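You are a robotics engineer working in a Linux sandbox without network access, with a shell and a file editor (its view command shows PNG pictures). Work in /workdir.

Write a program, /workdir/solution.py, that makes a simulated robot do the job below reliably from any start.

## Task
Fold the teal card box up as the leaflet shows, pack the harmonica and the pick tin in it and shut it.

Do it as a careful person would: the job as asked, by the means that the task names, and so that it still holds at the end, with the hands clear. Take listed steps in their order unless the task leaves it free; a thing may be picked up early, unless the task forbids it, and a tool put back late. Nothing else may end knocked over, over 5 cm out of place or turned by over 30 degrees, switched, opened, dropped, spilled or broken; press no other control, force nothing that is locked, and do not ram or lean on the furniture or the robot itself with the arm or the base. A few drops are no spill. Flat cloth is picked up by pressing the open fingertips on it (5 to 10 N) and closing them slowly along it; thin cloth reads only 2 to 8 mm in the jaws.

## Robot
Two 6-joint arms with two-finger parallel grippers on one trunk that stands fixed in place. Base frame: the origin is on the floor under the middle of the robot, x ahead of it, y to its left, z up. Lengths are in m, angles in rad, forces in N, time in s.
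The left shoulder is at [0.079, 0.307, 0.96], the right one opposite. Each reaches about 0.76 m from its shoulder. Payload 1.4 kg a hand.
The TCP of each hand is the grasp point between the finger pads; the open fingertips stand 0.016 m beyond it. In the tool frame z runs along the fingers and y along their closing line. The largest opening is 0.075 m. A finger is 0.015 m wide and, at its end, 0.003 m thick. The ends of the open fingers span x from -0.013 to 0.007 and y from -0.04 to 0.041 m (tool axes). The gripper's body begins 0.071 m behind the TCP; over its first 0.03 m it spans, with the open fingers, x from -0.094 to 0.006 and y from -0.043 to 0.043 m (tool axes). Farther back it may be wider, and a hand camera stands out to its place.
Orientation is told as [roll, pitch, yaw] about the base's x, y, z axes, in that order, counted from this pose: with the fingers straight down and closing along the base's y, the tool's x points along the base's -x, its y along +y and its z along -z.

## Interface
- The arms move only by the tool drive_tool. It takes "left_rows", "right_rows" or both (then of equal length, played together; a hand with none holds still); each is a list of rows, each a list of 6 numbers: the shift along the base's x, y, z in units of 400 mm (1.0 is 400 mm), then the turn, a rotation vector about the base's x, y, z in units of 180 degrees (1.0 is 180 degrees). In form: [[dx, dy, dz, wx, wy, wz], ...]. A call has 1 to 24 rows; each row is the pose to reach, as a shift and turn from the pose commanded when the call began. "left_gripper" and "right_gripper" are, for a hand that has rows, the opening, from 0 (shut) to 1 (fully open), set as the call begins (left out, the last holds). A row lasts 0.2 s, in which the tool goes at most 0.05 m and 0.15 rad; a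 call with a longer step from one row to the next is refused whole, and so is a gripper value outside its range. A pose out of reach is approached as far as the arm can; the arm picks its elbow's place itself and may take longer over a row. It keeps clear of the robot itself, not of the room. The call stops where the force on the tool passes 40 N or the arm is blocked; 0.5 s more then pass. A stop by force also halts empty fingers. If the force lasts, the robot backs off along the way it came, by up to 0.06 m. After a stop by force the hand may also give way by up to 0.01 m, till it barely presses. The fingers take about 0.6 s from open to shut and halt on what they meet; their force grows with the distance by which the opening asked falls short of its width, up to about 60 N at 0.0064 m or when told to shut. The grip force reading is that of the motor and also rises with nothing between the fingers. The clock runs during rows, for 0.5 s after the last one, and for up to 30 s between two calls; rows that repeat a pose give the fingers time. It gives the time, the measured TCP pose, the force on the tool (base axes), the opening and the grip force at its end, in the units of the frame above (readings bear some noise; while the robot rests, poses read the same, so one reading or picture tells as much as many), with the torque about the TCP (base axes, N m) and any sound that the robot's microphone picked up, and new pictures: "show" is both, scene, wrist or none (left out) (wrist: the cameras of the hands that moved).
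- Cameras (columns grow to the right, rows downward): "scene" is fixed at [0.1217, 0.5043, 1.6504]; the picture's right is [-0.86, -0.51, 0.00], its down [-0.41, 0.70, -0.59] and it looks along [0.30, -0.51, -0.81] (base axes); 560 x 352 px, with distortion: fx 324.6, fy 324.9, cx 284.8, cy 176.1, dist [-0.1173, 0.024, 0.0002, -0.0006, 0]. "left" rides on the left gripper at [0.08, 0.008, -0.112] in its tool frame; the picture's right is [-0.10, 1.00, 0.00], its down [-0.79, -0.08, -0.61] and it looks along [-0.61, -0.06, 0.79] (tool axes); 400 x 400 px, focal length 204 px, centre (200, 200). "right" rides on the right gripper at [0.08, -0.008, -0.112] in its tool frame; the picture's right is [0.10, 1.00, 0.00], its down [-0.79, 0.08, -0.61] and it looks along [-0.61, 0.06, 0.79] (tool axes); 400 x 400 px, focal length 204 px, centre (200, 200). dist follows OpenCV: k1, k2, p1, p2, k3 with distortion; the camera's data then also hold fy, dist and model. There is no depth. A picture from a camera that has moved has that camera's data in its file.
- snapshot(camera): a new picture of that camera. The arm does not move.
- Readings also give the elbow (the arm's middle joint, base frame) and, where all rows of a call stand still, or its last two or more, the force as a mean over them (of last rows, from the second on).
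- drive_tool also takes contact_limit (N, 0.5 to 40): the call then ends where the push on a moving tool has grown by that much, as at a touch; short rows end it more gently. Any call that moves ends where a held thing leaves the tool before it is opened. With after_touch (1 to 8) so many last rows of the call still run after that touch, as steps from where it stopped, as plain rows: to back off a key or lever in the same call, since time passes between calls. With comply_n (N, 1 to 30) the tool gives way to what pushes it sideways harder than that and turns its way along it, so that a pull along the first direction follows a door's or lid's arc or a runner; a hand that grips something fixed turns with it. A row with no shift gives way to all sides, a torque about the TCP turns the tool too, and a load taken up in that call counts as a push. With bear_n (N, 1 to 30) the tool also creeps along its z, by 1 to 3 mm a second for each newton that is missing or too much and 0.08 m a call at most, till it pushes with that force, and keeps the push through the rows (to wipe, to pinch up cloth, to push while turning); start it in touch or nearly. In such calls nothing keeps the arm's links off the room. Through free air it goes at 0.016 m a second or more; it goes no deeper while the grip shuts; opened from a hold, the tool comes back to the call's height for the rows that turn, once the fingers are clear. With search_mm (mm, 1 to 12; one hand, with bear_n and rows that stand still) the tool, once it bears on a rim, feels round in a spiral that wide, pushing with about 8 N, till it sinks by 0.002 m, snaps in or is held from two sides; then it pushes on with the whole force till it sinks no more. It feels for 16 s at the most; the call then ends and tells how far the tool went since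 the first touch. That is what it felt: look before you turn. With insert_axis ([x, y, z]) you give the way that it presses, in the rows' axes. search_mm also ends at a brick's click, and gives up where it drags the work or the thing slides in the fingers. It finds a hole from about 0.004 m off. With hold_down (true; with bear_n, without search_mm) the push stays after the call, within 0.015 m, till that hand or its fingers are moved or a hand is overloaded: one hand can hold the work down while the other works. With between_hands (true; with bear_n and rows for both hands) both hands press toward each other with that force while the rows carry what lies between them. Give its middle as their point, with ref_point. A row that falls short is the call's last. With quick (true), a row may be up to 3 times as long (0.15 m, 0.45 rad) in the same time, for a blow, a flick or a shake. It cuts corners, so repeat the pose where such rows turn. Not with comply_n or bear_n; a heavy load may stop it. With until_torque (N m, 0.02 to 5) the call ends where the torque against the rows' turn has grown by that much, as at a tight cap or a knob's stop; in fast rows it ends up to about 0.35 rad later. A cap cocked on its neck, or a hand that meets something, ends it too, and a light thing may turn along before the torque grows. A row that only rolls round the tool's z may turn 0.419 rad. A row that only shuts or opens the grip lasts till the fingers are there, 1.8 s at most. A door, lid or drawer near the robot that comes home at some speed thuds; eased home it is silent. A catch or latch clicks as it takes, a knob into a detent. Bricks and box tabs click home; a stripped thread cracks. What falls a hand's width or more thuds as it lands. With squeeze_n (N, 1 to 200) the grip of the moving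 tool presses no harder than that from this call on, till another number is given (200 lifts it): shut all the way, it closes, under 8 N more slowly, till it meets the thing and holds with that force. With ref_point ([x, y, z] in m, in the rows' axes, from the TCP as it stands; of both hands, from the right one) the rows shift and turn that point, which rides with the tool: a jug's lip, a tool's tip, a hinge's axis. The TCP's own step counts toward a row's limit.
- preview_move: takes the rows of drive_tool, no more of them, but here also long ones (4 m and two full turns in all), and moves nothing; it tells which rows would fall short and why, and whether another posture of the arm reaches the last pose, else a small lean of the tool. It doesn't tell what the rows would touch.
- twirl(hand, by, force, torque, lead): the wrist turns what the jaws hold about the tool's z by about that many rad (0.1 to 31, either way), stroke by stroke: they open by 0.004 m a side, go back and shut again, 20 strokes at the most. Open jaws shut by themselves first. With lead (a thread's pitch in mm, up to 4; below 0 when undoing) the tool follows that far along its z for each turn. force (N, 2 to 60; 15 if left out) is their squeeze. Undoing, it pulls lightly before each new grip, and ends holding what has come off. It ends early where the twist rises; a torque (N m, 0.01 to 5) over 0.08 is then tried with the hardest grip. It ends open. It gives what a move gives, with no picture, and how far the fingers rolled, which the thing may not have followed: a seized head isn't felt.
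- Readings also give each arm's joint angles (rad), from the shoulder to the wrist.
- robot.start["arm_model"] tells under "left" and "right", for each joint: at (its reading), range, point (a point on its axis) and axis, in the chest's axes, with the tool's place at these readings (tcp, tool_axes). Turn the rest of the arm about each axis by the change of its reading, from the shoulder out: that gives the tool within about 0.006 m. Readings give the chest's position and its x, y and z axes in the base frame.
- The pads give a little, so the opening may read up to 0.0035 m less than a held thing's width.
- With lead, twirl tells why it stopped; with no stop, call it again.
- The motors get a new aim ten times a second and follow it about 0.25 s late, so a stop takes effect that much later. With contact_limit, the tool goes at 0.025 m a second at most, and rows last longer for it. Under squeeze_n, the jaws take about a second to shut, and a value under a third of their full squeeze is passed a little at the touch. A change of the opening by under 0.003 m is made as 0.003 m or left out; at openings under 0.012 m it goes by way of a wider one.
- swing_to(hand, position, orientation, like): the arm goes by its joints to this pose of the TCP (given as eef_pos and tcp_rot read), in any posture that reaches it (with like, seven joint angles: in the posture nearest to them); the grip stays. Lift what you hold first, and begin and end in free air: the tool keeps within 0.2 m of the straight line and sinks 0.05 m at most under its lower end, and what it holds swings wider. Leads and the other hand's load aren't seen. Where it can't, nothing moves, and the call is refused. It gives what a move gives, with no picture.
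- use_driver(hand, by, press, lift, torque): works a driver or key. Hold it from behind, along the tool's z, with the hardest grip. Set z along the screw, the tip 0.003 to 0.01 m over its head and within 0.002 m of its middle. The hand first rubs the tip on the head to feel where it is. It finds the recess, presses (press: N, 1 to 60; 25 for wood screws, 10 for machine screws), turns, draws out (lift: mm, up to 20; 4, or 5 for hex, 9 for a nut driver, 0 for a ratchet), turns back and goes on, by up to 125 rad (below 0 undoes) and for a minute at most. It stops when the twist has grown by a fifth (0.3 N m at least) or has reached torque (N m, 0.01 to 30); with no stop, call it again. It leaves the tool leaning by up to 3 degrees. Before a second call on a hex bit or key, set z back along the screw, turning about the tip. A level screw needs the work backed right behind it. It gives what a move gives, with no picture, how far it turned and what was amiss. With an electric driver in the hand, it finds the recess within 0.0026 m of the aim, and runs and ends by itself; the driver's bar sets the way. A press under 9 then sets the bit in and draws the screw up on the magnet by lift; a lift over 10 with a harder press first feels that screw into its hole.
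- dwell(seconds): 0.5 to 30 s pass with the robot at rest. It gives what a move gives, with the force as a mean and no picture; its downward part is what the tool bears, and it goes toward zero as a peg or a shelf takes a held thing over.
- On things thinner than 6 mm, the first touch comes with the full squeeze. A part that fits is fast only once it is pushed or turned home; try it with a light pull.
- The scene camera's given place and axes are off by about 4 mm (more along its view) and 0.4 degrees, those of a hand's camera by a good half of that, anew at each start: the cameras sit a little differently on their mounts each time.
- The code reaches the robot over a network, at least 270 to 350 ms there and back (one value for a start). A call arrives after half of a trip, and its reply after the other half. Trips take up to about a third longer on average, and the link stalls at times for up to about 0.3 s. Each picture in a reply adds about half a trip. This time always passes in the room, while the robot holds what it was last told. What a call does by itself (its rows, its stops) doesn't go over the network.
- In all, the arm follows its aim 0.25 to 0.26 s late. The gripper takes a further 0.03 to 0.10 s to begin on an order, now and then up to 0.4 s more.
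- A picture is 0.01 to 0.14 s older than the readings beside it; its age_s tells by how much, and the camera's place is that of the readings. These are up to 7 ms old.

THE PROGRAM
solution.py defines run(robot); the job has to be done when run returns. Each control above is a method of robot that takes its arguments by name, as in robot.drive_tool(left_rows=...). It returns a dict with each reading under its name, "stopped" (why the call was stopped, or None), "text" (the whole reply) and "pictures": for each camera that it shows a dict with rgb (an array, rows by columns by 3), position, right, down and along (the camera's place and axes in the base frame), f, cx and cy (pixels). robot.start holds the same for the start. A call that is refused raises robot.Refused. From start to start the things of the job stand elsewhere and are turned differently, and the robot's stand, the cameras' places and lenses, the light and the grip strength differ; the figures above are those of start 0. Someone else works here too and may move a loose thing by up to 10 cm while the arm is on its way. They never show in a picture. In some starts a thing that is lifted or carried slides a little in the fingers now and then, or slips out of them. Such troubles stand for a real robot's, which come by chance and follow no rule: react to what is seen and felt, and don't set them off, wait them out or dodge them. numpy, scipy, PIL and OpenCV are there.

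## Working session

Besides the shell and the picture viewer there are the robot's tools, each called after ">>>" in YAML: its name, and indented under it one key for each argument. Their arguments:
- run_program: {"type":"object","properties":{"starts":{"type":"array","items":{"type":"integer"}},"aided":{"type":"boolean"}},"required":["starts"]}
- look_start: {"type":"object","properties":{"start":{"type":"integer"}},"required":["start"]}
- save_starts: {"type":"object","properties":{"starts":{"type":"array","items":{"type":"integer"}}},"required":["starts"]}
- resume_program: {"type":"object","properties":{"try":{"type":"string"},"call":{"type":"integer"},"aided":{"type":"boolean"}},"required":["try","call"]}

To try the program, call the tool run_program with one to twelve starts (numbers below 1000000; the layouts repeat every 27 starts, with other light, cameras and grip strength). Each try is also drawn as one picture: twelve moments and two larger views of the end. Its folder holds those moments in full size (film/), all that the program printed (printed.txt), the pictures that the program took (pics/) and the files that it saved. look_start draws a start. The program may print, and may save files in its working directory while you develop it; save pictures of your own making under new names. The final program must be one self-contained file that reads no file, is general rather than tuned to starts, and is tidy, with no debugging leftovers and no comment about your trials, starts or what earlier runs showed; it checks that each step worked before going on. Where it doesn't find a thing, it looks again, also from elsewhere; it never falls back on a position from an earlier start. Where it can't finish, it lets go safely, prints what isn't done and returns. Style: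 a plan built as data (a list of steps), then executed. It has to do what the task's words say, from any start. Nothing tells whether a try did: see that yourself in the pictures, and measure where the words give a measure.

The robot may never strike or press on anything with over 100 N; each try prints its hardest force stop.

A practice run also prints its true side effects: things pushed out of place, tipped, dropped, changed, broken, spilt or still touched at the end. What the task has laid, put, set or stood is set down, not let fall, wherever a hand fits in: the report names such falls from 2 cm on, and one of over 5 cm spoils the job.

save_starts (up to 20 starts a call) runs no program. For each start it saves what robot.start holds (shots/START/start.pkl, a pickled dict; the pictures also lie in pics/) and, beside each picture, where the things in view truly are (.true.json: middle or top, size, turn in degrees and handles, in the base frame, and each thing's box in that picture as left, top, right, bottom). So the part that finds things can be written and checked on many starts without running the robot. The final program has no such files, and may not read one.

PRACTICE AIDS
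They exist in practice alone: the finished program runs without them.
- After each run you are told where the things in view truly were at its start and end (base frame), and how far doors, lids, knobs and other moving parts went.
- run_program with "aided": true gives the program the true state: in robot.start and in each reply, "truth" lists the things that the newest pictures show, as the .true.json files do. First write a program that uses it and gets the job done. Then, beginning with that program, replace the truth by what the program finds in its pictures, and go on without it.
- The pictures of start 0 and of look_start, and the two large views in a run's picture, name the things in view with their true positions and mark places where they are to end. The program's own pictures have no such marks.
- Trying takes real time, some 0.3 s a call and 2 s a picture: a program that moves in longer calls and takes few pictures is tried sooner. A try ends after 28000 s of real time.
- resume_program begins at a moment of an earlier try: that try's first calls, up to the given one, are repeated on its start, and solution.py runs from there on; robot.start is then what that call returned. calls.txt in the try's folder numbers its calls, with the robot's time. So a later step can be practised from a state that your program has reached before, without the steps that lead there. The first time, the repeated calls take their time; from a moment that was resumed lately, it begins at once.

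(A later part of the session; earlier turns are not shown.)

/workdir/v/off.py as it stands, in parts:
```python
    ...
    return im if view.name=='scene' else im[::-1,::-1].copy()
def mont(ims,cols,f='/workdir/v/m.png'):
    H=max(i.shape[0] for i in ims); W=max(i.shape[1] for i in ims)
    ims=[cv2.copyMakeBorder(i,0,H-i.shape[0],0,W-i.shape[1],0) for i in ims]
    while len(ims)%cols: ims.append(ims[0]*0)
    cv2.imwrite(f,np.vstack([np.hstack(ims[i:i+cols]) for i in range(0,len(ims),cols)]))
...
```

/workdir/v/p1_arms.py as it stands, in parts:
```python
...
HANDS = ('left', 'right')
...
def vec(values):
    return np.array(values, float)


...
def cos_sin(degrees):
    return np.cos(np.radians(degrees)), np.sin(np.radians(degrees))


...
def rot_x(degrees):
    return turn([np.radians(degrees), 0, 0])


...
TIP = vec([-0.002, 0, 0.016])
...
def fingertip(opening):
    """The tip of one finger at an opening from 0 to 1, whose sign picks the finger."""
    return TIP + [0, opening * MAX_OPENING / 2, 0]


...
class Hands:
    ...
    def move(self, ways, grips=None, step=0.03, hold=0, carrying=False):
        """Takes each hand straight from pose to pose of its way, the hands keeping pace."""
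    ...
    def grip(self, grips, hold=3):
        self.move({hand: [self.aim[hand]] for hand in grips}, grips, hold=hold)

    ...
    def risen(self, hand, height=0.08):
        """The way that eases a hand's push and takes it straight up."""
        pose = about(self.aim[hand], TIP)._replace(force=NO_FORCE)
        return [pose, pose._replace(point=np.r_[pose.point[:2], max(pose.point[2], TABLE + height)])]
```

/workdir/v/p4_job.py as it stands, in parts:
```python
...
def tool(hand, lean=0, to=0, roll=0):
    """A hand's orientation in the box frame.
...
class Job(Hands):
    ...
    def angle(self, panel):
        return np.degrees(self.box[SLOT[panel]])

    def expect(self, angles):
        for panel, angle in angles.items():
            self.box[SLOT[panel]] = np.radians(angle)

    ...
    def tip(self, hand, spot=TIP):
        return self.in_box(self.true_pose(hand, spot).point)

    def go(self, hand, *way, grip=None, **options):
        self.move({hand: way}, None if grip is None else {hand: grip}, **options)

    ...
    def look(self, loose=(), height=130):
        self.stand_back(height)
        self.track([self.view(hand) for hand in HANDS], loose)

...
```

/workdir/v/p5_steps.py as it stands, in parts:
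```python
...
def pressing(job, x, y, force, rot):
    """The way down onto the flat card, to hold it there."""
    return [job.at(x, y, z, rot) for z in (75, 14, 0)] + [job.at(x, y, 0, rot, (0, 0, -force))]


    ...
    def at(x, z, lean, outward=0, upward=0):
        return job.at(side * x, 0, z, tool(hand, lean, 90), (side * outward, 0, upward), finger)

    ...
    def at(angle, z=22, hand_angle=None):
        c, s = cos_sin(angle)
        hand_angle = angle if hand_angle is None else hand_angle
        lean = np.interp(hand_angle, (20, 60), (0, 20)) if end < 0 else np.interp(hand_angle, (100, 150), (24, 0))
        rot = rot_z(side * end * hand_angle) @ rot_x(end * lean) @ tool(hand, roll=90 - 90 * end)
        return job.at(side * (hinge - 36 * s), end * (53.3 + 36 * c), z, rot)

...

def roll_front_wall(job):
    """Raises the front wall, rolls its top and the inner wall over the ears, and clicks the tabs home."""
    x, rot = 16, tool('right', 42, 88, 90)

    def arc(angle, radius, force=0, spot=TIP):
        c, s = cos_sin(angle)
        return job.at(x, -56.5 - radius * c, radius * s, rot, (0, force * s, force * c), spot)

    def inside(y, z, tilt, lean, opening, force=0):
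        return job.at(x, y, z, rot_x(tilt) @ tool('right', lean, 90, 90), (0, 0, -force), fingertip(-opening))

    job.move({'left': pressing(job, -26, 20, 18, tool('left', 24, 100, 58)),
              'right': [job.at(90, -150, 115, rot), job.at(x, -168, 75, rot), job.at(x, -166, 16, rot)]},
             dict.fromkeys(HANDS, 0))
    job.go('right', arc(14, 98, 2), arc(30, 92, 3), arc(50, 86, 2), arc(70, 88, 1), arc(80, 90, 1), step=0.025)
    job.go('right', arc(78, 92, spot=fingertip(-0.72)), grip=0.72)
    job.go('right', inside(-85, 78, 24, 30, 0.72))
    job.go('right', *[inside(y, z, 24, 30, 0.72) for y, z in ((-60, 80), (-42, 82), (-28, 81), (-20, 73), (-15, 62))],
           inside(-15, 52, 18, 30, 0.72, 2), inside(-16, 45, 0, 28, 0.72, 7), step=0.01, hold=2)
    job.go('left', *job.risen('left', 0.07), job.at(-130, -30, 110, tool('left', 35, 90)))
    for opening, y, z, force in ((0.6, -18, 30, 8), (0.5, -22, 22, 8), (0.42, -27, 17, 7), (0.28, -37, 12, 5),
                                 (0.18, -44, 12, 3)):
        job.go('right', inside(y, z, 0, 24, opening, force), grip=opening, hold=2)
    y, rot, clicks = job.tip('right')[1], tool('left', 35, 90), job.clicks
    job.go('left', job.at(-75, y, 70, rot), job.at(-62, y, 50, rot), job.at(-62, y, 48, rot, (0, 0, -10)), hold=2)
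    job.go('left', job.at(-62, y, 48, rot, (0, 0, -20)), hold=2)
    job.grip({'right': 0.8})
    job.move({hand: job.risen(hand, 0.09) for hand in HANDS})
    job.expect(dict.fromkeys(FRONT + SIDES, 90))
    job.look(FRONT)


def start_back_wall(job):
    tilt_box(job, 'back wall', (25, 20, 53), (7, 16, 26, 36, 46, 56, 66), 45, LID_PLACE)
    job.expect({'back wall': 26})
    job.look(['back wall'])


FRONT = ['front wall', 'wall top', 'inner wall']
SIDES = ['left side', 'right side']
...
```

View /workdir/runs/062_start3/film.png

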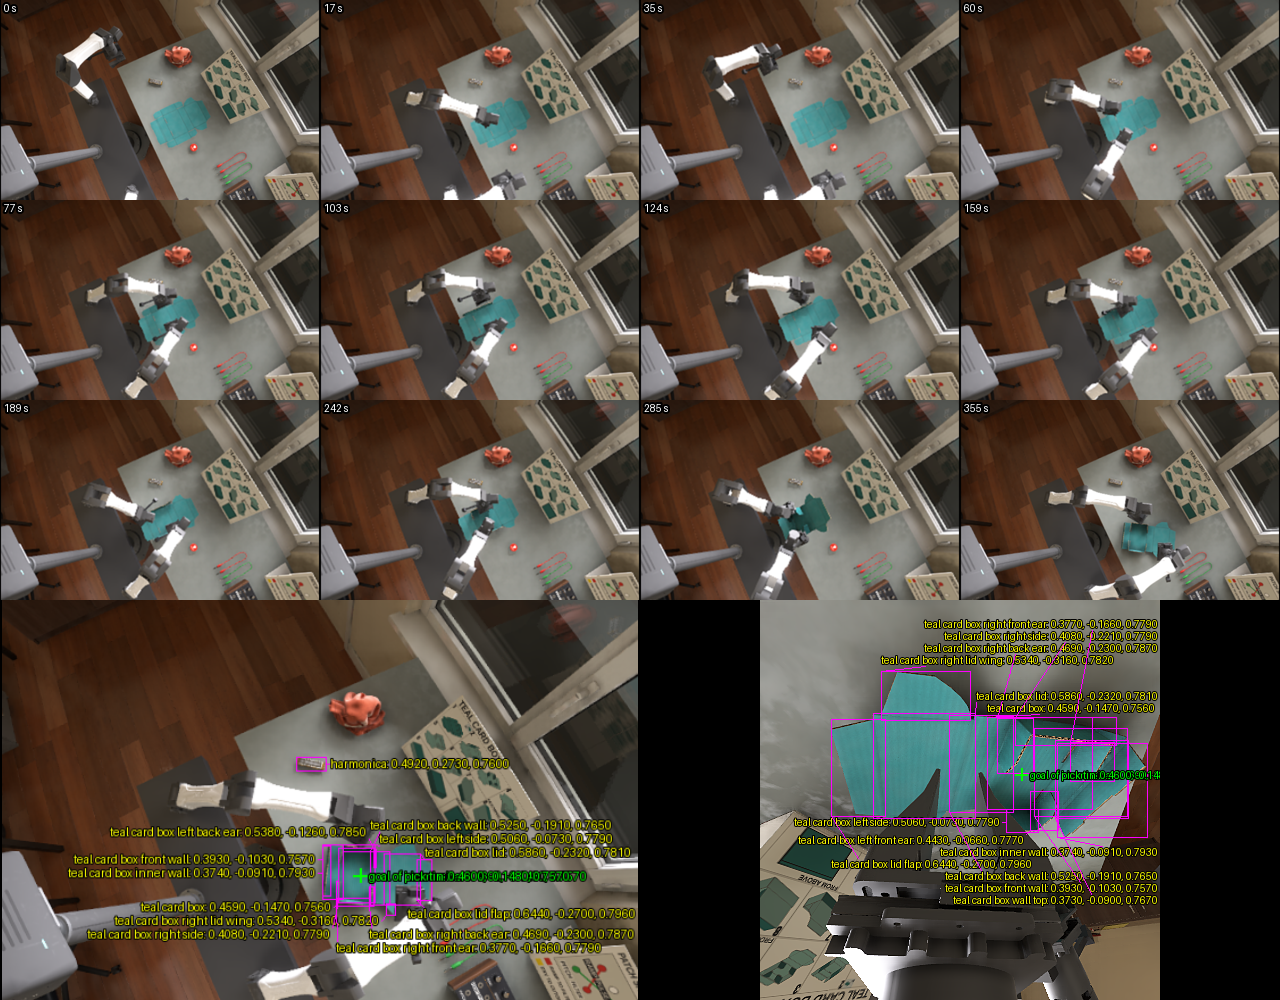

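```bash
cd /workdir/w; ls -lt | head -30; grep -n "def " *.py | grep -i -E "front|roll|calib" 
```

```text
total 7968
-rw-r--r-- 1 agent agent 2965048 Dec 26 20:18 m.png
-rw-r--r-- 1 agent agent    1175 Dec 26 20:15 exp.py
-rw-r--r-- 1 agent agent    1625 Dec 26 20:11 lay.py
-rw-r--r-- 1 agent agent    1141 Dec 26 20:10 c.py
-rw-r--r-- 1 agent agent   15280 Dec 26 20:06 steps.py
-rw-r--r-- 1 agent agent    1103 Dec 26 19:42 b.py
-rw-r--r-- 1 agent agent  570119 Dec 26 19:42 m2.png
-rw-r--r-- 1 agent agent    8504 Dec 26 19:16 world.py
-rw-r--r-- 1 agent agent    5788 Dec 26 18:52 lib.py
-rw-r--r-- 1 agent agent    2311 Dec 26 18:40 dev.py
-rw-r--r-- 1 agent agent     568 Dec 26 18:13 ik.py
-rwxr-xr-x 1 agent agent     101 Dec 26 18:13 mk.sh
-rw-r--r-- 1 agent agent     784 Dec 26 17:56 k.py
-rwxr-xr-x 1 agent agent     227 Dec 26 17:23 L
-rw-r--r-- 1 agent agent   10360 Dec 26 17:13 vis.py
-rw-r--r-- 1 agent agent 3178916 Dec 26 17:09 cal.pkl
-rw-r--r-- 1 agent agent     803 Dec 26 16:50 mont.py
-rw-r--r-- 1 agent agent     727 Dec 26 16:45 lib0.py
-rw-r--r-- 1 agent agent 1335930 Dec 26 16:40 s0.png
-rw-r--r-- 1 agent agent     498 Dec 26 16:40 a.py
steps.py:2:def hold(w,o,X,Y,F=15,lean=25,to=80,roll=0):
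steps.py:54:def front_up(w,h):
steps.py:75:def pitch_front(w):
steps.py:79:def roll_front(w,h='right'):
steps.py:86:def roll_over(w,h='right'):
world.py:14:def tool(h,lean=0,to=0,roll=0):
world.py:88:    def calibrate(s):
```

```bash
cd /workdir/w; sed -n 50,125p steps.py; sed -n 60,135p world.py
```

```text
    w.path(o,[on(a-10,16,15),on(a-32,16,35)],None,step=.015); w.truth(use=False)
    def back():
        w.path(o,[on(a-20,16,15),on(a-5,16,4)],None,step=.015); w.grip(o,.4,3); w.path(o,[on(a,90)],None)
    return back
def front_up(w,h):
    o=OTHER[h]; m=SGN[h]; R=tool(h,52,90,15); t=A([-.002,-m*.011,.016]); up(w,h); w.path(h,[(m*125,-125,80)],R,t,g=.3)
    back=tilt_box(w,o)
    w.path(h,[(m*120,-125,8),(m*62,-125,8)],R,t); back(); w.truth()
    hold(w,o,0,-20,17); w.truth()
    def arc(a,r,F): c,s=cs(a); return m*62,-56.5-r*c,r*s,0,F*s,F*c
    w.path(h,[arc(a,68,3) for a in (20,40,60,78)],R,t,step=.02,hold=10); w.truth()
    w.path(h,[arc(60,68,0),arc(35,75,0)],R,t); w.truth()
def ang(w,n): return np.degrees(w.box[5+IDX[n]])
def both_sides(w,Y=-8,lean=-8):
    def on(h,r):
        a=ang(w,h[0]+'s'); c,s=cs(a); return w.at((SGN[h]*(86.5+r*c),Y,r*s),Ry(SGN[h]*(90-a))@Rx(lean)@tool(h))
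    for h in HANDS: up(w,h)
    w.move({h:[on(h,85),on(h,14)] for h in HANDS},{h:.4 for h in HANDS})
    w.move({h:[w.aim[h]] for h in HANDS},{h:0 for h in HANDS},hold=4)
    G=dict(w.aim)
    def pitched(h,a,Yc,dz):
        c=w.B(0,Yc,0); r=rv(rv([0,0,w.box[5]])[:,0]*np.radians(a)); return r@(G[h][0]-c)+c+[0,0,dz*1e-3],r@G[h][1]
    def release():
        w.move({h:[w.aim[h]] for h in HANDS},{h:.4 for h in HANDS},hold=3); w.move({h:[on(h,85)] for h in HANDS})
    return pitched,release
def pitch_front(w):
    pitched,release=both_sides(w)
    w.move({h:[pitched(h,a,-56.5,5) for a in (5,15,25,35,45,52)] for h in HANDS},hold=3); w.truth(use=False)
    w.move({h:[pitched(h,a,-56.5,dz) for a,dz in ((35,5),(15,5),(0,4),(0,0))] for h in HANDS}); release(); w.truth()
def roll_front(w,h='right'):
    o=OTHER[h]; m=SGN[h]; X=m*12; R=tool(h,42,88,90); t=TIP
    up(w,h); w.path(h,[(m*60,-150,90)],R,t,g=0); hold(w,o,-m*15,18,18,24,100,58)
    def arc(a,r,F,dz=0): c,s=cs(a); return X,-56.5-r*c,r*s+dz,0,F*s,F*c
    w.path(h,[(X,-168,70),(X,-166,16)],R,t)
    w.path(h,[arc(a,r,F) for a,r,F in ((14,98,2),(30,92,3),(50,86,2),(70,88,1),(80,90,1))],R,t,step=.025); w.truth()
    g=.72; t=A([-.002,-m*g*.0375,.016]); w.path(h,[arc(78,92,0)],R,t,g=g); w.truth()
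def roll_over(w,h='right'):
    o=OTHER[h]; m=SGN[h]; X=m*12; R=Rx(24)@tool(h,30,90,90); g=.72; t=A([-.002,-m*g*.0375,.016])
    def show(): w.say('     tip',np.round(w.tip(h,t))); w.truth([h])
    w.path(h,[(X,-85,78)],R,t); show()
    for seq in (((-60,80),(-42,82)),((-28,81),),((-20,73),),((-15,62),),((-14,50),)):
        w.path(h,[(X,*v) for v in seq],R,t,step=.01,hold=3); show()
    up(w,o,70); w.path(o,[(-m*130,30,110)],tool(o,30,90,0)); w.truth()
    w.dump('half')
    for seq in (((-17,40),),((-22,30),),((-30,20),)):
        w.path(h,[(X,*v) for v in seq],R,t,step=.01,hold=3); show()
def pitch_back(w,lean=53,end=66,slide=45):
    def on(h,z): return w.at((SGN[h]*86.5,25,z),Rx(lean)@tool(h))
    for h in HANDS: up(w,h,90)
    w.move({h:[on(h,90),on(h,20)] for h in HANDS},{h:.4 for h in HANDS})
    w.move({h:[w.aim[h]] for h in HANDS},{h:0 for h in HANDS},hold=4)
    G=dict(w.aim); Rb=rv([0,0,w.box[5]])
    def pitched(h,a,dz,dy):
        c=w.B(0,56.7,0); r=rv(-Rb[:,0]*np.radians(a)); return r@(G[h][0]-c)+c+Rb@A([0,dy,dz])*1e-3,r@G[h][1]
    w.move({h:[pitched(h,end*f,5,-slide*min(1,f*1.5)) for f in (.1,.25,.4,.55,.7,.85,1)] for h in HANDS},hold=10); w.truth(HANDS+('scene',),use=False)
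    w.move({h:[pitched(h,a,dz,dy) for a,dz,dy in ((50,5,-slide),(30,5,-slide),(15,5,-slide*.8),(0,4,-slide*.5),(0,0,-slide*.5))] for h in HANDS})
    w.box[:2]+=Rb[:2,1]*-slide*.5e-3
    w.move({h:[w.aim[h]] for h in HANDS},{h:.4 for h in HANDS},hold=3); w.move({h:[on(h,90)] for h in HANDS}); w.truth(HANDS+('scene',))
def anchor(w,o,X=54,F=6,lean=44):
    m=SGN[o]; R=tool(o,lean,90,90); up(w,o,90)
    w.path(o,[(m*X,-53.2,90),(m*X,-53.2,26)],R,g=.45); w.grip(o,0,4); w.path(o,[(m*X,-53.2,26,0,0,-F)],R)
def unanchor(w,o):
    p,R=w.aim[o][:2]; w.move({o:[(p,R)]}); w.grip(o,.45,3); up(w,o,90)
def lidpt(m,a,r,v=0,psi=0,n=0):
    c,s=cs(a); cw,sw=cs(psi); n=n+v*sw; return A([m*(82+v*cw),56.7+r*c-n*s,r*s+n*c])
def raise_lid(w,h):
    m=SGN[h]; a0=ang(w,'bw'); g=.8; T=lambda g:A([-.002,-m*g*.0375,.016]); t=T(g); up(w,h,110)
    def hook(a,F,d=18,dy=0):
        P=lidpt(m,a,132,27); c,s=cs(a); return (P[0],P[1]+dy,P[2]-d,0,-F*s,F*c,tool(h,np.interp(a,(30,80),(38,25)),90,90))
    w.path(h,[hook(a0,0,-45,14),hook(a0,0,18,14)],None,t,g=g); w.truth([h])
    w.path(h,[hook(a,np.interp(a,(45,75),(3,2))) for a in np.linspace(a0+5,90,5)],None,t,step=.02); w.truth([h])
    for g in (.55,.3,.1): w.path(h,[hook(90,1.5)],None,T(g),g=g)
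    w.truth([h])
def wingpose(h,psi,a=89,dz=0,lean=25):
    m=SGN[h]; P=lidpt(m,a,114+dz,29,psi); return (*P,0,-1,0,Rz(-m*psi)@tool(h,lean,90,90))
def wing(w,h,end=154):
            if h in what:
                p,R=s.pose(h); Rb=rv([0,0,s.box[5]]); f=lambda v:','.join(f'{a:.0f}' for a in v)
                m+=f"{h[0]} {f(s.tip(h))} e {f((p-s.cmd[h][0])@Rb*1e3)} F {f(A(o[h+'_wrist_force'])@Rb)} w{o[h+'_width']*1e3:.1f} "
        s.say(m,*extra); return o
    def jump(s,h,pose):
        o=s.swing(h,*s.toread(h,[pose])[0])
        if o: s.aim[h]=pose
        return o
    def move(s,paths,grip={},step=.03,hold=0,t=TIP,**k):
        """paths: hand -> list of true TCP poses; the fingertips go straight between them."""
        n=max(map(len,paths.values())); out={h:[] for h in paths}; last=dict(s.aim); full=lambda v:(*v,Z3)[:3]
        for i in range(n):
            seg={h:(full(last[h]),full(v[min(i,len(v)-1)])) for h,v in paths.items()}
            m=max(max(1,int(np.ceil(max((np.linalg.norm(b[0]-a[0])+np.linalg.norm(b[2]-a[2])*.004)/step,(np.linalg.norm(lg(b[1]@a[1].T))+np.linalg.norm(b[2]-a[2])*.02)/.13)))) for a,b in seg.values())
            for h,(a,b) in seg.items():
                w=lg(b[1]@a[1].T); pa,pb=a[0]+a[1]@t,b[0]+b[1]@t
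                for j in range(1,m+1): R=rv(w*j/m)@a[1]; out[h].append((pa+(pb-pa)*j/m-R@t,R,a[2]+(b[2]-a[2])*j/m))
                last[h]=b
        s.aim=last
        return s.rows({h:s.toread(h,v+[v[-1]]*hold) for h,v in out.items()},grip,**k)
    def path(s,h,pts,R,t=TIP,g=None,**k):
        """pts: (x,y,z[,fx,fy,fz][,R])"""
        P=[]
        for p in pts:
            if np.ndim(p[-1])==2: R=p[-1]; p=p[:-1]
            P.append(s.at(p[:3],R,t,p[3:] if len(p)>3 else Z3))
        return s.move({h:P},{} if g is None else {h:g},t=t,**k)
    def grip(s,h,g,hold=3,**k): return s.move({h:[s.aim[h]]},{h:g},hold=hold,**k)
    def calibrate(s):
        views=[]; c=s.box[:2]
        for h in HANDS:
            m=SGN[h]; s.grip(h,0,0); s.jump(OTHER[h],(A([.3,.36*m,.95]),R0))
            for roll,lean,to,d in ((0,15,40,(-40,-20,110)),(60,25,70,(0,-50,90)),(-50,20,20,(-50,-10,90)),(110,25,60,(0,-50,80)),(30,30,90,(-40,-60,120)),(60,8,40,(-40,-70,80))):
                R=Rz(-90)@tool(h,lean,to,roll)
                if s.jump(h,(A([c[0]+d[0]*1e-3,c[1]+m*d[1]*1e-3,TABLE+d[2]*1e-3]),R)): views.append(s.view(h))
        s.jump('right',(A([.3,-.36,.95]),R0)); sc=s.view('scene')
        box=s.box.copy(); M=[]
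        for V in views+[sc]:
            x,H,g=fit([V],lambda x,i:(box,nudge(V,x)),np.zeros(6),[.012]*3+[.06]*3,(14,10,6,3,2),pre=36)
            if g[0][1].sum()>60 and g[0][1].mean()>.7:
                M.append((V,nudge(V,x),np.linalg.cholesky(np.linalg.inv(np.linalg.inv(H*4)+np.diag([.0015*(V.name!='scene')+1e-4]*3+[.005*(V.name!='scene')+1e-4]*3)**2)).T))
        def res(x):
            r=rv([0,0,x[2]]); out=[x/A([.02,.02,.05]+([.025]*6+[.0025]*3)*2+[.003]*3+[.005]*3)]
            for V,(pos,R),W in M:
                pos=r@(pos-box[:3])+box[:3]+[x[0],x[1],0]; R=r@R; k=3+9*HANDS.index(V.name) if V.name!='scene' else 21
                p2,R2=nudge(V,x[21:]) if V.name=='scene' else s.cam(V,x[k:k+6],x[k+6:k+9]); L=.14*(V.name!='scene')
                out.append(W@np.r_[p2+R2[:,2]*L-pos-R[:,2]*L,lg(R2@R.T)])
            return np.concatenate(out)
        x=least_squares(res,np.zeros(27),x_scale=.01,loss='soft_l1',f_scale=2).x
        s.box[[0,1,5]]+=x[:3]; s.scene_fix=x[21:]
        for h,k in zip(HANDS,(3,12)):
            a=s.arm[h]; a.off,a.mount=x[k:k+6],x[k+6:k+9]; s.say(h,np.round(np.degrees(a.off),2),np.round(a.mount*1e3,1))
            r,t=a.fix(s.joints(h),a.off); s.aim[h]=(r@s.cmd[h][0]+t,r@s.cmd[h][1])
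        s.say('calibrated',len(M),s.box[:2],np.degrees(s.box[5]))
    def truth(s,cams=HANDS,use=True):
        T={}
        for c in cams:
            V=s.view(c); T.update({t['name']:t for t in V.truth})
        d={''.join(w[0] for w in n.split()[3:]):t['now'] for n,t in T.items() if 'now' in t and 'teal' in n}
        b=T.get('teal card box')
        s.log[-1][1]['alltruth']=T
        s.say('   T',' '.join(f'{k}={v:.0f}' for k,v in d.items() if abs(v)>1),b and (b['centre'],b['yaw'],b['tilt']))
        if use:
            for k,v in d.items(): s.box[5+IDX[k]]=np.radians(v)
            if b: s.box[:2]=b['centre'][:2]; s.box[5]=np.radians(b['yaw'])
        return d
    def push(s,h,P,t=TIP,tol=1.5,n=4,gain=.8,along=None,cap=10,**k):
        """Bring the fingertip to P (box mm) against a load by pushing harder."""
        for _ in range(n):
            e=A(P,float)-s.tip(h,t)
            if along is not None: e=unit(along)*max(0,e@unit(along))
            if np.linalg.norm(e)<tol: break
            p,R,F=(*s.aim[h],Z3)[:3]; J=s.arm[h].fk(s.joints(h),True)[2][:3]; e=rv([0,0,s.box[5]])@e*1e-3; C=J@(J/STIFF).T
            F=F+gain*(np.linalg.solve(C,e) if along is None else e*(e@e)/(e@C@e))
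            s.move({h:[(p,R,F*min(1,cap/np.linalg.norm(F)))]},**k)
        return P-s.tip(h,t)
```

```bash
cd /workdir; python3 - <<'E'
import re
p='v/p5_steps.py'; s=open(p).read()
s=s.replace("""    job.go('left', *job.risen('left', 0.07), job.at(-130, -30, 110, tool('left', 35, 90)))
""","""    job.go('left', job.at(-26, 20, 0, holding), job.at(-38, 22, 14, holding), job.at(-72, 22, 58, holding),
           job.at(-130, -30, 110, tool('left', 35, 90)))
""")
s=s.replace("""    x, rot = 16, tool('right', 42, 88, 90)
""","""    x, rot, holding = 16, tool('right', 42, 88, 90), tool('left', 24, 100, 58)
""")
s=s.replace("pressing(job, -26, 20, 18, tool('left', 24, 100, 58))","pressing(job, -26, 20, 18, holding)")
s=s.replace("y, rot, clicks = job.tip('right')[1], tool('left', 35, 90), job.clicks","y, rot = job.tip('right')[1], tool('left', 35, 90)")
open(p,'w').write(s)
E
grep -n "^ *15[0-9]" runs/062_start3/calls.txt | cut -c1-150; ls runs/062_start3; v/mk "use_truth=True,item_truth=True,tries=1,resume='/workdir/runs/062_start3/state_153.pkl',spy=['roll']"
```

```text
150:150 291.5 s drive_tool
151:151 294.4 s drive_tool
152:152 294.7 s snapshot
153:153 295.2 s snapshot
154:154 299.2 s drive_tool
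155:155 301.7 s drive_tool
156:156 303.0 s drive_tool
157:157 304.6 s drive_tool
158:158 309.4 s drive_tool
159:159 311.5 s drive_tool
calls.txt
film
film.png
log.txt
pics
printed.txt
rec.pkl
solution.py
state_0.pkl
state_108.pkl
state_126.pkl
state_144.pkl
state_153.pkl
state_173.pkl
state_184.pkl
state_34.pkl
state_36.pkl
state_42.pkl
state_48.pkl
state_65.pkl
state_79.pkl
state_94.pkl
```

>>> resume_program:
  try: "062_start3"
  call: 153
  aided: true

```text
start 3: the program ran to its end; ended at 351 s after 46 calls; force stops 0; side effects: none; picture: runs/063_start3/film.png
truly, at the start (base frame, m): teal card box middle [0.485, -0.059, 0.751], turned -90.0 degrees; harmonica middle [0.492, 0.273, 0.76], turned 141.0 degrees; teal card box inside top [0.487, -0.059, 0.753], turned -90.0 degrees; pick tin middle [0.522, -0.254, 0.759], turned -83.0 degrees; teal card box right front ear middle [0.402, -0.168, 0.751], turned to -0.0 degrees (shut 90.0, open 0.0); red plug middle [0.612, -0.483, 0.757], turned 90.0 degrees; red plug middle [0.612, -0.441, 0.757], turned 90.0 degrees; green plug middle [0.612, -0.524, 0.757], turned 90.0 degrees; green plug middle [0.612, -0.566, 0.757], turned 90.0 degrees
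truly, at the end (base frame, m): teal card box middle [0.436, 0.003, 0.752], turned -94.0 degrees; harmonica middle [0.492, 0.273, 0.76], turned 141.0 degrees; teal card box inside top [0.438, 0.003, 0.753], turned -94.0 degrees; pick tin middle [0.522, -0.254, 0.759], turned -83.0 degrees; teal card box left side middle [0.442, 0.09, 0.775], turned to 86.5 degrees (shut 90.0, open 0.0); teal card box right side middle [0.431, -0.087, 0.775], turned to 82.6 degrees (shut 90.0, open 0.0); teal card box left front ear middle [0.384, 0.065, 0.777], turned to 83.8 degrees (shut 90.0, open 0.0); teal card box right front ear middle [0.377, -0.055, 0.779], turned to 84.5 degrees (shut 90.0, open 0.0); teal card box right back ear middle [0.488, -0.064, 0.778], turned to 84.4 degrees (shut 90.0, open 0.0); teal card box left back ear middle [0.498, 0.061, 0.777], turned to 79.0 degrees (shut 90.0, open 0.0); teal card box inner wall middle [0.354, 0.008, 0.815], turned to 0.9 degrees (shut 90.0, open 0.0); teal card box wall top middle [0.348, 0.008, 0.789], turned to 55.7 degrees (shut 90.0, open 0.0); teal card box front wall middle [0.364, 0.007, 0.769], turned to 46.3 degrees (shut 90.0, open 0.0); teal card box back wall middle [0.517, -0.002, 0.752], turned to -0.2 degrees (shut 90.0, open 0.0); teal card box right lid wing middle [0.588, -0.106, 0.752], turned to 0.2 degrees (shut 90.0, open 0.0); teal card box left lid wing middle [0.6, 0.092, 0.752], turned to 0.2 degrees (shut 90.0, open 0.0)
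truly, parts that move: teal card box right front ear turns from 90 (shut) to 0 (open) degrees: -0 at the start, -11 to 149.8 on the way, 84.5 at the end; teal card box left front ear turns from 90 (shut) to 0 (open) degrees: -0 at the start, -26 to 148.3 on the way, 83.8 at the end; teal card box left side turns from 90 (shut) to 0 (open) degrees: -0 at the start, -0.2 to 145.5 on the way, 86.5 at the end; teal card box left back ear turns from 90 (shut) to 0 (open) degrees: 0 at the start, -26 to 149.3 on the way, 79 at the end; teal card box front wall turns from 90 (shut) to 0 (open) degrees: -0 at the start, -0 to 92.3 on the way, 46.3 at the end; teal card box wall top turns from 90 (shut) to 0 (open) degrees: -0 at the start, -0 to 97 on the way, 55.7 at the end; teal card box inner wall turns from 90 (shut) to 0 (open) degrees: -0 at the start, -0 to 14.2 on the way, 0.9 at the end; teal card box left lid wing turns from 90 (shut) to 0 (open) degrees: 0 at the start, 0 to 0.2 on the way, 0.2 at the end
FAILED roll the front wall over and lock it
```

```bash
cd /workdir; v/L 063 . 220
```

```text
##### /workdir/runs/063_start3
== [153] roll the front wall over and lock it (real 0s)
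#154 299s l -28,19,-1 aim -26,20,0 f 0,0,-18 w0.0 | r 14,-167,16 aim 16,-166,16 f 0,0,0 w0.0 | 
      spy (411,0,-90.0)  
#157 303s r 16,-73,90 aim 16,-72,89 f 0,1,0 w0.0 | 
      spy (411,0,-90.0) ls=84 rfe=87 lfe=88 fw=77 wt=7 iw=6 
#159 305s r 15,-78,90 aim 16,-76,90 f 0,0,0 w53.4 | 
      spy (411,0,-90.0) ls=84 rfe=86 lfe=87 fw=75 wt=6 iw=6 
#161 307s r 18,-89,77 aim 16,-85,78 f 0,0,0 w53.4 | 
      spy (411,0,-90.0) ls=84 lfe=86 fw=67 wt=4 iw=4 
#163 312s r 18,-29,54 aim 16,-16,45 f 0,0,-7 w53.2 | 
      spy (411,0,-90.0) ls=84 rfe=112 lfe=114 fw=92 wt=68 iw=14 
  !! {'hands': '21@3/14'}
#165 316s l -131,-31,108 aim -130,-30,110 f 0,0,0 w0.0 | 
      spy (411,0,-90.0) rs=86 rfe=112 lfe=114 fw=92 wt=74 iw=13 
#167 318s r 16,-28,46 aim 16,-18,30 f 0,0,-8 w44.9 | 
      spy (413,0,-90.0) rs=92 ls=92 rfe=110 lfe=111 fw=91 wt=87 iw=12 
#169 321s r 16,-28,45 aim 16,-22,22 f 0,0,-8 w37.5 | 
      spy (413,0,-90.0) rs=92 ls=92 rfe=110 lfe=110 fw=91 wt=87 iw=12 
#171 323s r 15,-29,45 aim 16,-27,17 f 0,0,-7 w31.1 | 
      spy (413,0,-90.0) rs=92 ls=92 rfe=110 lfe=110 fw=91 wt=87 iw=12 
#173 325s r 12,-30,46 aim 16,-37,12 f 0,0,-5 w23.9 | 
      spy (417,2,-90.0) rs=92 ls=92 rfe=109 lfe=109 fw=91 wt=87 iw=12 
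#175 327s r 7,-33,49 aim 16,-44,12 f 0,0,-3 w14.7 | 
      spy (421,5,-91.0) rs=92 ls=92 rfe=101 lfe=101 fw=91 wt=90 iw=6 
#177 330s l -69,-44,45 aim -62,-40,48 f 0,0,-10 w0.0 | 
      spy (421,5,-91.0) rs=92 ls=92 rfe=96 lfe=96 fw=91 wt=91 iw=5 
#179 332s l -71,-44,43 aim -62,-40,48 f 0,0,-20 w0.0 | 
      spy (421,5,-91.0) rs=92 ls=92 rfe=94 lfe=94 fw=91 wt=92 iw=4 
#181 335s r 6,-21,50 aim 16,-44,12 f 0,0,-3 w59.7 | 
      spy (420,6,-91.0) rs=90 ls=90 rfe=89 lfe=89 fw=86 wt=97 5
#183 337s l -62,-43,87 aim -62,-40,90 f 0,0,0 w0.0 | r 16,-50,89 aim 16,-51,90 f 0,0,0 w59.8 | 
      spy (436,2,-95.0) fw=54 wt=58 
#186 341s l -141,10,126 aim -140,10,130 f 0,0,0 w0.0 | r 139,9,131 aim 140,10,130 f 0,0,0 w0.0 | 
      spy (436,3,-94.0) rs=83 ls=86 fw=46 wt=56 
   TRUE (436,3,-94.0) rs=83 ls=86 rfe=84 lfe=84 rbe=84 lbe=79 fw=46 wt=56  
   err (-25.0,-3.0,4.0) rs+7 ls+3 fw+44 wt+34 iw+89 [0.0s] 
FAILED roll the front wall over and lock it
PRINT FAILED roll the front wall over and lock it
#191 344s l -136,-24,126 aim -136,-25,130 f 0,0,0 w0.0 | r 142,-6,132 aim 144,-5,130 f 0,0,0 w0.0 | 
      spy (436,3,-94.0)  
#194 347s l -136,-24,126 aim -136,-25,130 f 0,0,0 w26.0 | r 142,-6,132 aim 144,-5,130 f 0,0,0 w26.0 | 
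      spy (436,3,-94.0)  
#197 350s l -136,-24,126 aim -136,-25,130 f 0,0,0 w26.0 | r 142,-6,132 aim 144,-5,130 f 0,0,0 w26.0 | 
      spy (436,3,-94.0)  
real 89s
```

```bash
cd /workdir; grep -l "iw=8\|iw=9" runs/*/log.txt runs/*/printed.txt 2>/dev/null | head; ls runs/063_start3/pics | head -40
```

```text
runs/039_start3/log.txt
runs/040_start3/log.txt
runs/041_start3/log.txt
runs/042_start3/log.txt
runs/043_start3/log.txt
runs/044_start3/log.txt
runs/045_start3/log.txt
runs/046_start3/log.txt
runs/047_start3/log.txt
runs/048_start3/log.txt
187_right.json
187_right.png
189_left.json
189_left.png
190_right.json
190_right.png
193_right.json
193_right.png
195_right.json
195_right.png
197_right.json
197_right.png
199_right.json
199_right.png
202_left.json
202_left.png
204_right.json
204_right.png
206_right.json
206_right.png
208_right.json
208_right.png
210_right.json
210_right.png
212_right.json
212_right.png
214_left.json
214_left.png
216_left.json
216_left.png
219_right.json
219_right.png
221_left.json
221_left.png
222_right.json
222_right.png
224_left.json
224_left.png
225_right.json
225_right.png
```

```bash
cd /workdir; for r in 037 038 039; do echo "## $r"; cut -c1-170 runs/${r}_start3/log.txt | head -60; sed -n '/^def run/,$p' runs/${r}_start3/solution.py | head -40; done
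```

```text
## 037
#190 snap right
#191 snap left
   T wt=61 iw=14 fw=91 rfe=99 lfe=101 rs=85 ls=83 lbe=85 rbe=84 ([0.425, -0.016, 0.751], -86.0, 0)
     tip [  7. -19.  62.]
  !! hands 19 0 [-141.  -70.  -88.]
#192 r 5,-43,59 e -1,7,9 F 1,-1,3 w53.7 
#193 snap right
#194 snap left
   T wt=60 iw=14 fw=90 rfe=95 lfe=97 rs=85 ls=84 lbe=85 rbe=84 ([0.431, -0.016, 0.751], -86.0, 0)
     tip [  4. -22.  60.]
== vert done at call 194
  !! hands 16 0 [-139.  -61.  -84.]
#195 r 6,-45,52 e -0,2,9 F 1,-3,3 w50.6 
#196 snap right
#197 snap left
   T wt=68 iw=16 fw=91 rfe=98 lfe=98 rs=86 ls=85 rbe=84 lbe=85 ([0.431, -0.016, 0.751], -86.0, 0)
     tip [  6. -19.  52.]
  !! hands 16 0 [-136.  -59.  -82.]
#198 r 5,-43,48 e -1,2,14 F -0,-1,4 w46.6 
#199 snap right
#200 snap left
   T wt=74 iw=16 fw=91 rfe=98 lfe=98 rs=87 ls=87 rbe=84 lbe=85 ([0.43, -0.016, 0.751], -86.0, 0)
     tip [  5. -19.  49.]
  !! hands 16 0 [-134.  -60.  -85.]
#201 r 5,-41,43 e -1,4,17 F -1,0,5 w41.6 
#202 snap right
#203 snap left
   T wt=81 iw=17 fw=91 rfe=97 lfe=97 rs=88 ls=88 rbe=84 lbe=85 ([0.429, -0.016, 0.751], -86.0, 0)
     tip [  5. -20.  44.]
  !! hands 21 0 [-134.  -62.  -91.]
#204 r 4,-40,36 e -1,6,16 F -0,-0,5 w33.6 
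#205 snap right
#206 snap left
   T wt=95 iw=16 fw=91 rfe=93 rs=90 ls=90 rbe=84 lbe=85 ([0.429, -0.016, 0.751], -86.0, 0)
     tip [  4. -24.  37.]
  !! hands 27 0 [-134.  -65.  -96.]
#207 r 4,-42,35 e -2,7,20 F -1,1,7 w26.0 
#208 snap right
#209 snap left
   T wt=98 iw=21 fw=91 rfe=92 rs=91 ls=91 rbe=84 lbe=85 ([0.431, -0.016, 0.751], -86.0, 0)
     tip [  4. -32.  35.]
#210 r 4,-45,34 e -2,6,21 F -0,0,7 w16.8 
#211 snap right
#212 snap left
   T wt=98 iw=44 fw=90 rfe=90 rs=91 ls=91 rbe=84 lbe=85 ([0.434, -0.015, 0.751], -86.0, 0)
     tip [  5. -41.  34.]
#213 r 5,-49,34 e -1,3,21 F 2,-3,8 w12.9 
#214 snap right
#215 snap left
   T wt=98 fw=90 iw=58 rfe=90 rs=91 ls=91 rbe=84 lbe=85 ([0.435, -0.016, 0.751], -86.0, 0)
     tip [  4. -49.  34.]
== pinch done at call 215
  !! hands 22 0 [-131.  -63.  -93.]
#216 r 4,-48,30 e -1,5,17 F 1,-1,5 w30.0 
#217 snap right
#218 snap left
   T wt=92 iw=43 fw=88 rfe=90 rs=91 ls=89 rbe=84 lbe=85 lfe=89 ([0.434, -0.016, 0.751], -86.0, 0)
     tip [  4. -32.  30.]
def run(robot):
    w=World(robot); w.load('/workdir/runs/036_start3/state_189.pkl')
    h='right'; m=1; g=.72; T=lambda g:A([-.002,-m*g*.0375,.016]); t=T(g)
    def show(t): w.truth([h,'left']); w.say('     tip',np.round(w.tip(h,t)))
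    show(t)
    R=tool(h,0,0,90)
    w.path(h,[(6,-24,50)],R,t,hold=3); show(t)
    w.dump('vert')
    for g,Y,z in ((.68,-22,42),(.62,-22,34),(.55,-25,26),(.45,-30,20),(.33,-37,15),(.2,-44,13),(0,-52,13)):
        t=T(g); w.path(h,[(6,Y,z)],R,t,g=g,hold=3); show(t)
    w.dump('pinch')
    w.grip(h,.4); show(T(.4))
    w.save()
## 038
  !! hands 13 0 [-135.  -60.  -84.]
#195 r 6,-45,41 e -1,5,16 F 1,-3,5 w49.6 
#196 snap right
   T wt=85 iw=18 fw=91 rfe=96 lfe=96 rs=89 ls=89 rbe=84 lbe=85 ([0.431, -0.016, 0.751], -86.0, 0)
     tip [  6. -20.  40.]
  !! hands 20 0 [-135.  -60.  -91.]
#197 r 4,-43,23 e -3,8,17 F 1,-1,5 w44.7 
#198 snap right
   T wt=98 iw=28 fw=91 rfe=92 lfe=91 rs=90 ls=90 rbe=84 lbe=85 ([0.429, -0.016, 0.751], -86.0, 0)
     tip [  4. -19.  23.]
#199 r 4,-41,16 e -4,10,17 F -0,-0,4 w37.9 
#200 snap right
   T iw=37 wt=98 fw=90 rfe=90 lfe=90 rs=90 ls=90 rbe=84 lbe=85 ([0.427, -0.016, 0.751], -86.0, 0)
     tip [  4. -20.  16.]
#201 r 4,-43,11 e -3,9,14 F 0,1,5 w31.7 
#202 snap right
   T iw=49 fw=90 wt=98 rfe=90 lfe=90 rs=90 ls=90 rbe=84 lbe=85 ([0.427, -0.017, 0.751], -86.0, 0)
     tip [  3. -27.  11.]
#203 r 4,-45,10 e -3,9,12 F -0,1,5 w22.7 
#204 snap right
   T iw=63 fw=89 wt=96 rfe=90 lfe=90 rs=90 ls=90 rbe=84 lbe=85 ([0.429, -0.017, 0.751], -86.0, 0)
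     tip [  4. -36.  10.]
#205 r 3,-50,10 e -2,5,9 F 1,-3,-1 w10.5  stopped in row 4 (right hand): the held thing left the tool; the commanded pose is now the measured one
def run(robot):
    w=World(robot); w.load('/workdir/runs/037_start3/state_194.pkl')
    h='right'; m=1; g=.72; T=lambda g:A([-.002,-m*g*.0375,.016]); t=T(g)
    def show(t): w.truth([h]); w.say('     tip',np.round(w.tip(h,T(w.o[h+'_width']/.075))))
    R=tool(h,0,0,90)
    for g,Y,z,F in ((.66,-16,45,7),(.6,-18,30,8),(.5,-22,22,8),(.42,-27,17,7),(.28,-37,12,5),(.14,-46,10,3),(0,-52,10,2)):
        t=T(g); w.path(h,[(4,Y,z,0,0,-F)],R,t,g=g,hold=3); show(t)
    w.dump('pinch')
    w.grip(h,.4); show(T(.4))
    w.path(h,[(4,-38,80)],R,T(.4)); w.truth()
    w.dump('front')
    w.save()
## 039
#206 snap right
   T iw=108 fw=90 wt=70 rfe=90 lfe=90 rs=90 ls=88 rbe=84 lbe=85 ([0.431, -0.015, 0.752], -86.0, 0)
     tip [  5. -47.  11.]
#207 r 4,-52,9 e -0,2,9 F 1,-2,3 w8.5 
#208 snap right
   T iw=111 fw=90 wt=70 rfe=90 lfe=90 rs=90 ls=88 rbe=84 lbe=85 ([0.432, -0.015, 0.752], -86.0, 0)
     tip [  4. -49.   9.]
#209 r 4,-53,8 e -3,8,25 F 2,-4,10 w8.5 
#210 snap right
   T iw=110 fw=90 wt=70 rfe=90 lfe=90 rs=90 ls=88 rbe=84 lbe=85 ([0.432, -0.015, 0.752], -86.0, 0)
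     tip [  4. -49.   8.]
== pinch done at call 210
#211 r 5,-54,0 e -3,7,17 F 0,-2,7 w30.4 
#212 snap right
   T fw=88 iw=89 wt=70 rfe=90 lfe=89 rs=90 ls=88 rbe=83 lbe=85 ([0.425, -0.016, 0.751], -86.0, 0)
     tip [  4. -32.   0.]
#213 r 6,-54,75 e 1,-0,-5 F -1,1,-3 w30.1 
#214 snap left
#215 snap right
   T iw=84 fw=87 wt=68 rfe=90 ls=88 lfe=89 lbe=85 rs=90 rbe=83 ([0.413, -0.017, 0.818], -86.0, 5)
== front done at call 215
def run(robot):
    w=World(robot); w.load('/workdir/runs/037_start3/state_194.pkl'); w.n=205
    for h in HANDS: w.cmd[h]=w.pose(h); w.aim[h]=w.true(h)
    h='right'; m=1; g=.72; T=lambda g:A([-.002,-m*g*.0375,.016]); t=T(g)
    def show(t): w.truth([h]); w.say('     tip',np.round(w.tip(h,T(w.o[h+'_width']/.075))))
    R=tool(h,0,0,90); show(t)
    w.path(h,[(3,-50,8,0,0,-3)],R,T(0),g=0,hold=5); show(t)
    w.path(h,[(3,-50,6,0,0,-8)],R,T(0),g=0,hold=5); show(t)
    w.dump('pinch')
    w.grip(h,.4); show(T(.4))
    w.path(h,[(4,-38,80)],R,T(.4)); w.truth()
    w.dump('front')
    w.save()
```

```bash
cd /workdir; cat > v/pm.py <<'E'
import sys,cv2,numpy as np,glob
# pm.py run cols names... : montage of a run's pictures (hand cameras turned upright)
d=glob.glob(f'/workdir/runs/{sys.argv[1]}*')[0]; cols=int(sys.argv[2]); ims=[]
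for n in sys.argv[3:]:
    f=sorted(glob.glob(f'{d}/pics/{n}*.png'))[0]; im=cv2.imread(f)
    if 'scene' not in f: im=im[::-1,::-1].copy()
    cv2.putText(im,f.split('/')[-1][:-4],(3,14),0,.5,(0,255,255),1); ims.append(im)
H=max(i.shape[0] for i in ims); W=max(i.shape[1] for i in ims)
ims=[cv2.copyMakeBorder(i,0,H-i.shape[0],0,W-i.shape[1],0) for i in ims]
while len(ims)%cols: ims.append(ims[0]*0)
cv2.imwrite('/workdir/v/m.png',np.vstack([np.hstack(ims[i:i+cols]) for i in range(0,len(ims),cols)]))
E
python3 v/pm.py 063 3 195 197 199 202 204 208
```

```text
(no output)
```

View /workdir/v/m.png

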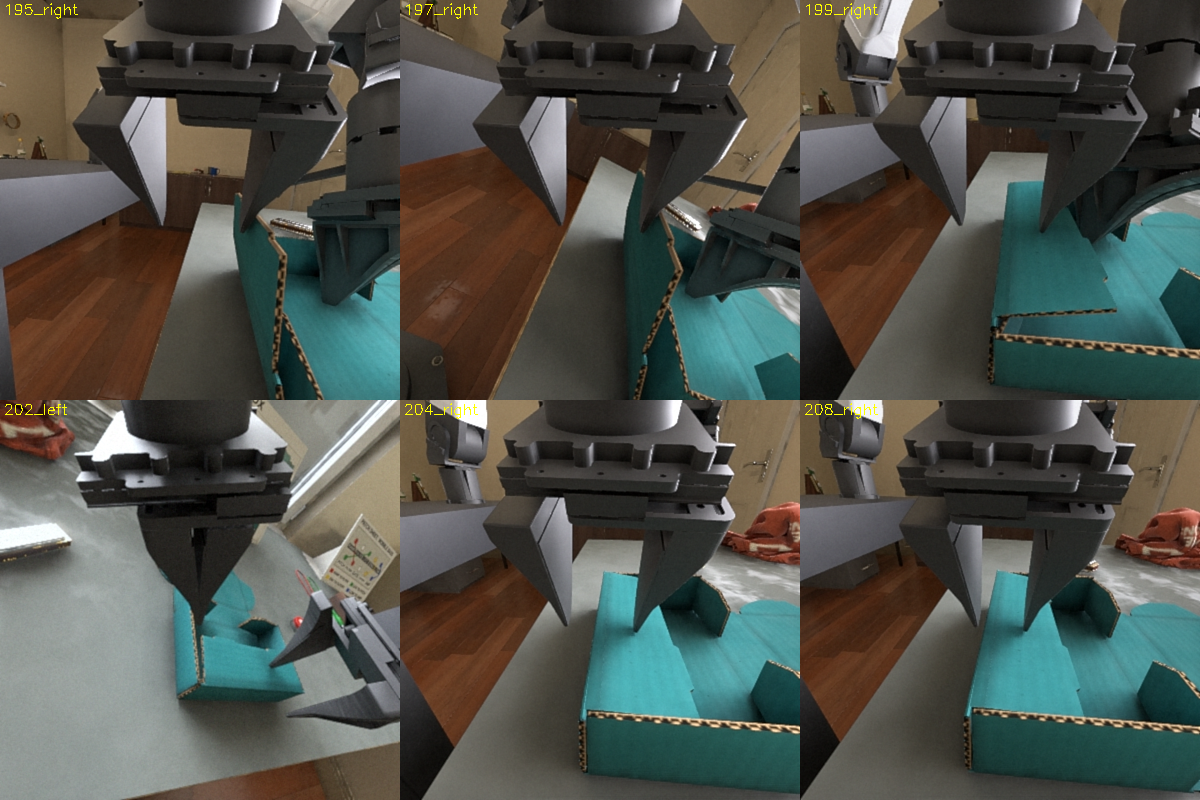

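```bash
cd /workdir; python3 - <<'E'
p='v/p5_steps.py'; s=open(p).read()
a=s.index("def roll_front_wall(job):"); b=s.index("def start_back_wall(job):")
s=s[:a]+'''def on_inner_wall(angles, radius):
    """Y and Z of a point on the inner wall's outer face, and of the way into that face."""
    slopes = np.cumsum(angles)
    y, z = vec(cos_sin(slopes)) @ [47.3, 6.7, radius]
    inward = vec(cos_sin(slopes[-1])[::-1])
    return vec([-56.5 - y, z]) - inward, inward


def roll_front_wall(job):
    """Raises the front wall, rolls its top and the inner wall over the ears, and clicks the tabs home."""
    x, rot, holding = 16, tool('right', 42, 88, 90), tool('left', 24, 100, 58)
    angles = vec([job.angle(panel) for panel in FRONT])

    def arc(angle, radius, force=0, spot=TIP):
        c, s = cos_sin(angle)
        return job.at(x, -56.5 - radius * c, radius * s, rot, (0, force * s, force * c), spot)

    def against(angles, force=0, gap=0, opening=0.72, radius=36):
        point, inward = on_inner_wall(angles, radius)
        tilt, lean = np.interp(sum(angles), (150, 185), (24, 0)), np.interp(sum(angles), (150, 200), (30, 24))
        return job.at(x, *point - gap * inward, rot_x(tilt) @ tool('right', lean, 90, 90), (0, *force * inward),
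                      fingertip(-opening))

    job.move({'left': pressing(job, -26, 20, 18, holding),
              'right': [job.at(90, -150, 115, rot), job.at(x, -168, 95, rot)]}, dict.fromkeys(HANDS, 0))
    if sum(angles) < 60:
        job.go('right', job.at(x, -166, 16, rot), arc(14, 98, 2), arc(30, 92, 3), arc(50, 88, 2), arc(70, 88, 1),
               arc(80, 90, 1), step=0.025)
        job.go('right', arc(78, 90, spot=fingertip(-0.72)), grip=0.72)
        angles = vec([72, 5, 5])
    job.go('right', against(angles, gap=5), grip=0.72)
    job.go('right', *[against(way, 1) for way in np.linspace(angles, [90, *angles[1:]], 3)],
           *[against(way, 3.5) for way in np.linspace([90, *angles[1:]], [90, 75, 15], 6)[1:]], step=0.01, hold=1)
    job.go('left', job.at(-26, 20, 0, holding), job.at(-38, 22, 14, holding), job.at(-72, 22, 58, holding),
           job.at(-130, -30, 110, tool('left', 35, 90)))
    for fold, force, opening in ((20, 7, 0.66), (32, 7, 0.6), (45, 6, 0.5), (58, 5, 0.4), (72, 4, 0.28), (85, 3, 0.18)):
        job.go('right', against([90, 92, fold], force, opening=opening), grip=opening, hold=2)
    y, rot = job.tip('right')[1], tool('left', 35, 90)
    job.go('left', job.at(-75, y, 70, rot), job.at(-62, y, 50, rot), job.at(-62, y, 48, rot, (0, 0, -10)), hold=2)
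    job.go('left', job.at(-62, y, 48, rot, (0, 0, -20)), hold=2)
    job.grip({'right': 0.8})
    job.move({hand: job.risen(hand, 0.09) for hand in HANDS})
    job.expect(dict.fromkeys(FRONT + SIDES, 90))
    job.look(FRONT)


'''+s[b:]
open(p,'w').write(s)
E
v/mk "use_truth=True,item_truth=True,tries=1,resume='/workdir/runs/062_start3/state_153.pkl',spy=['roll'],stop='back wall'"
```

```text
(no output)
```

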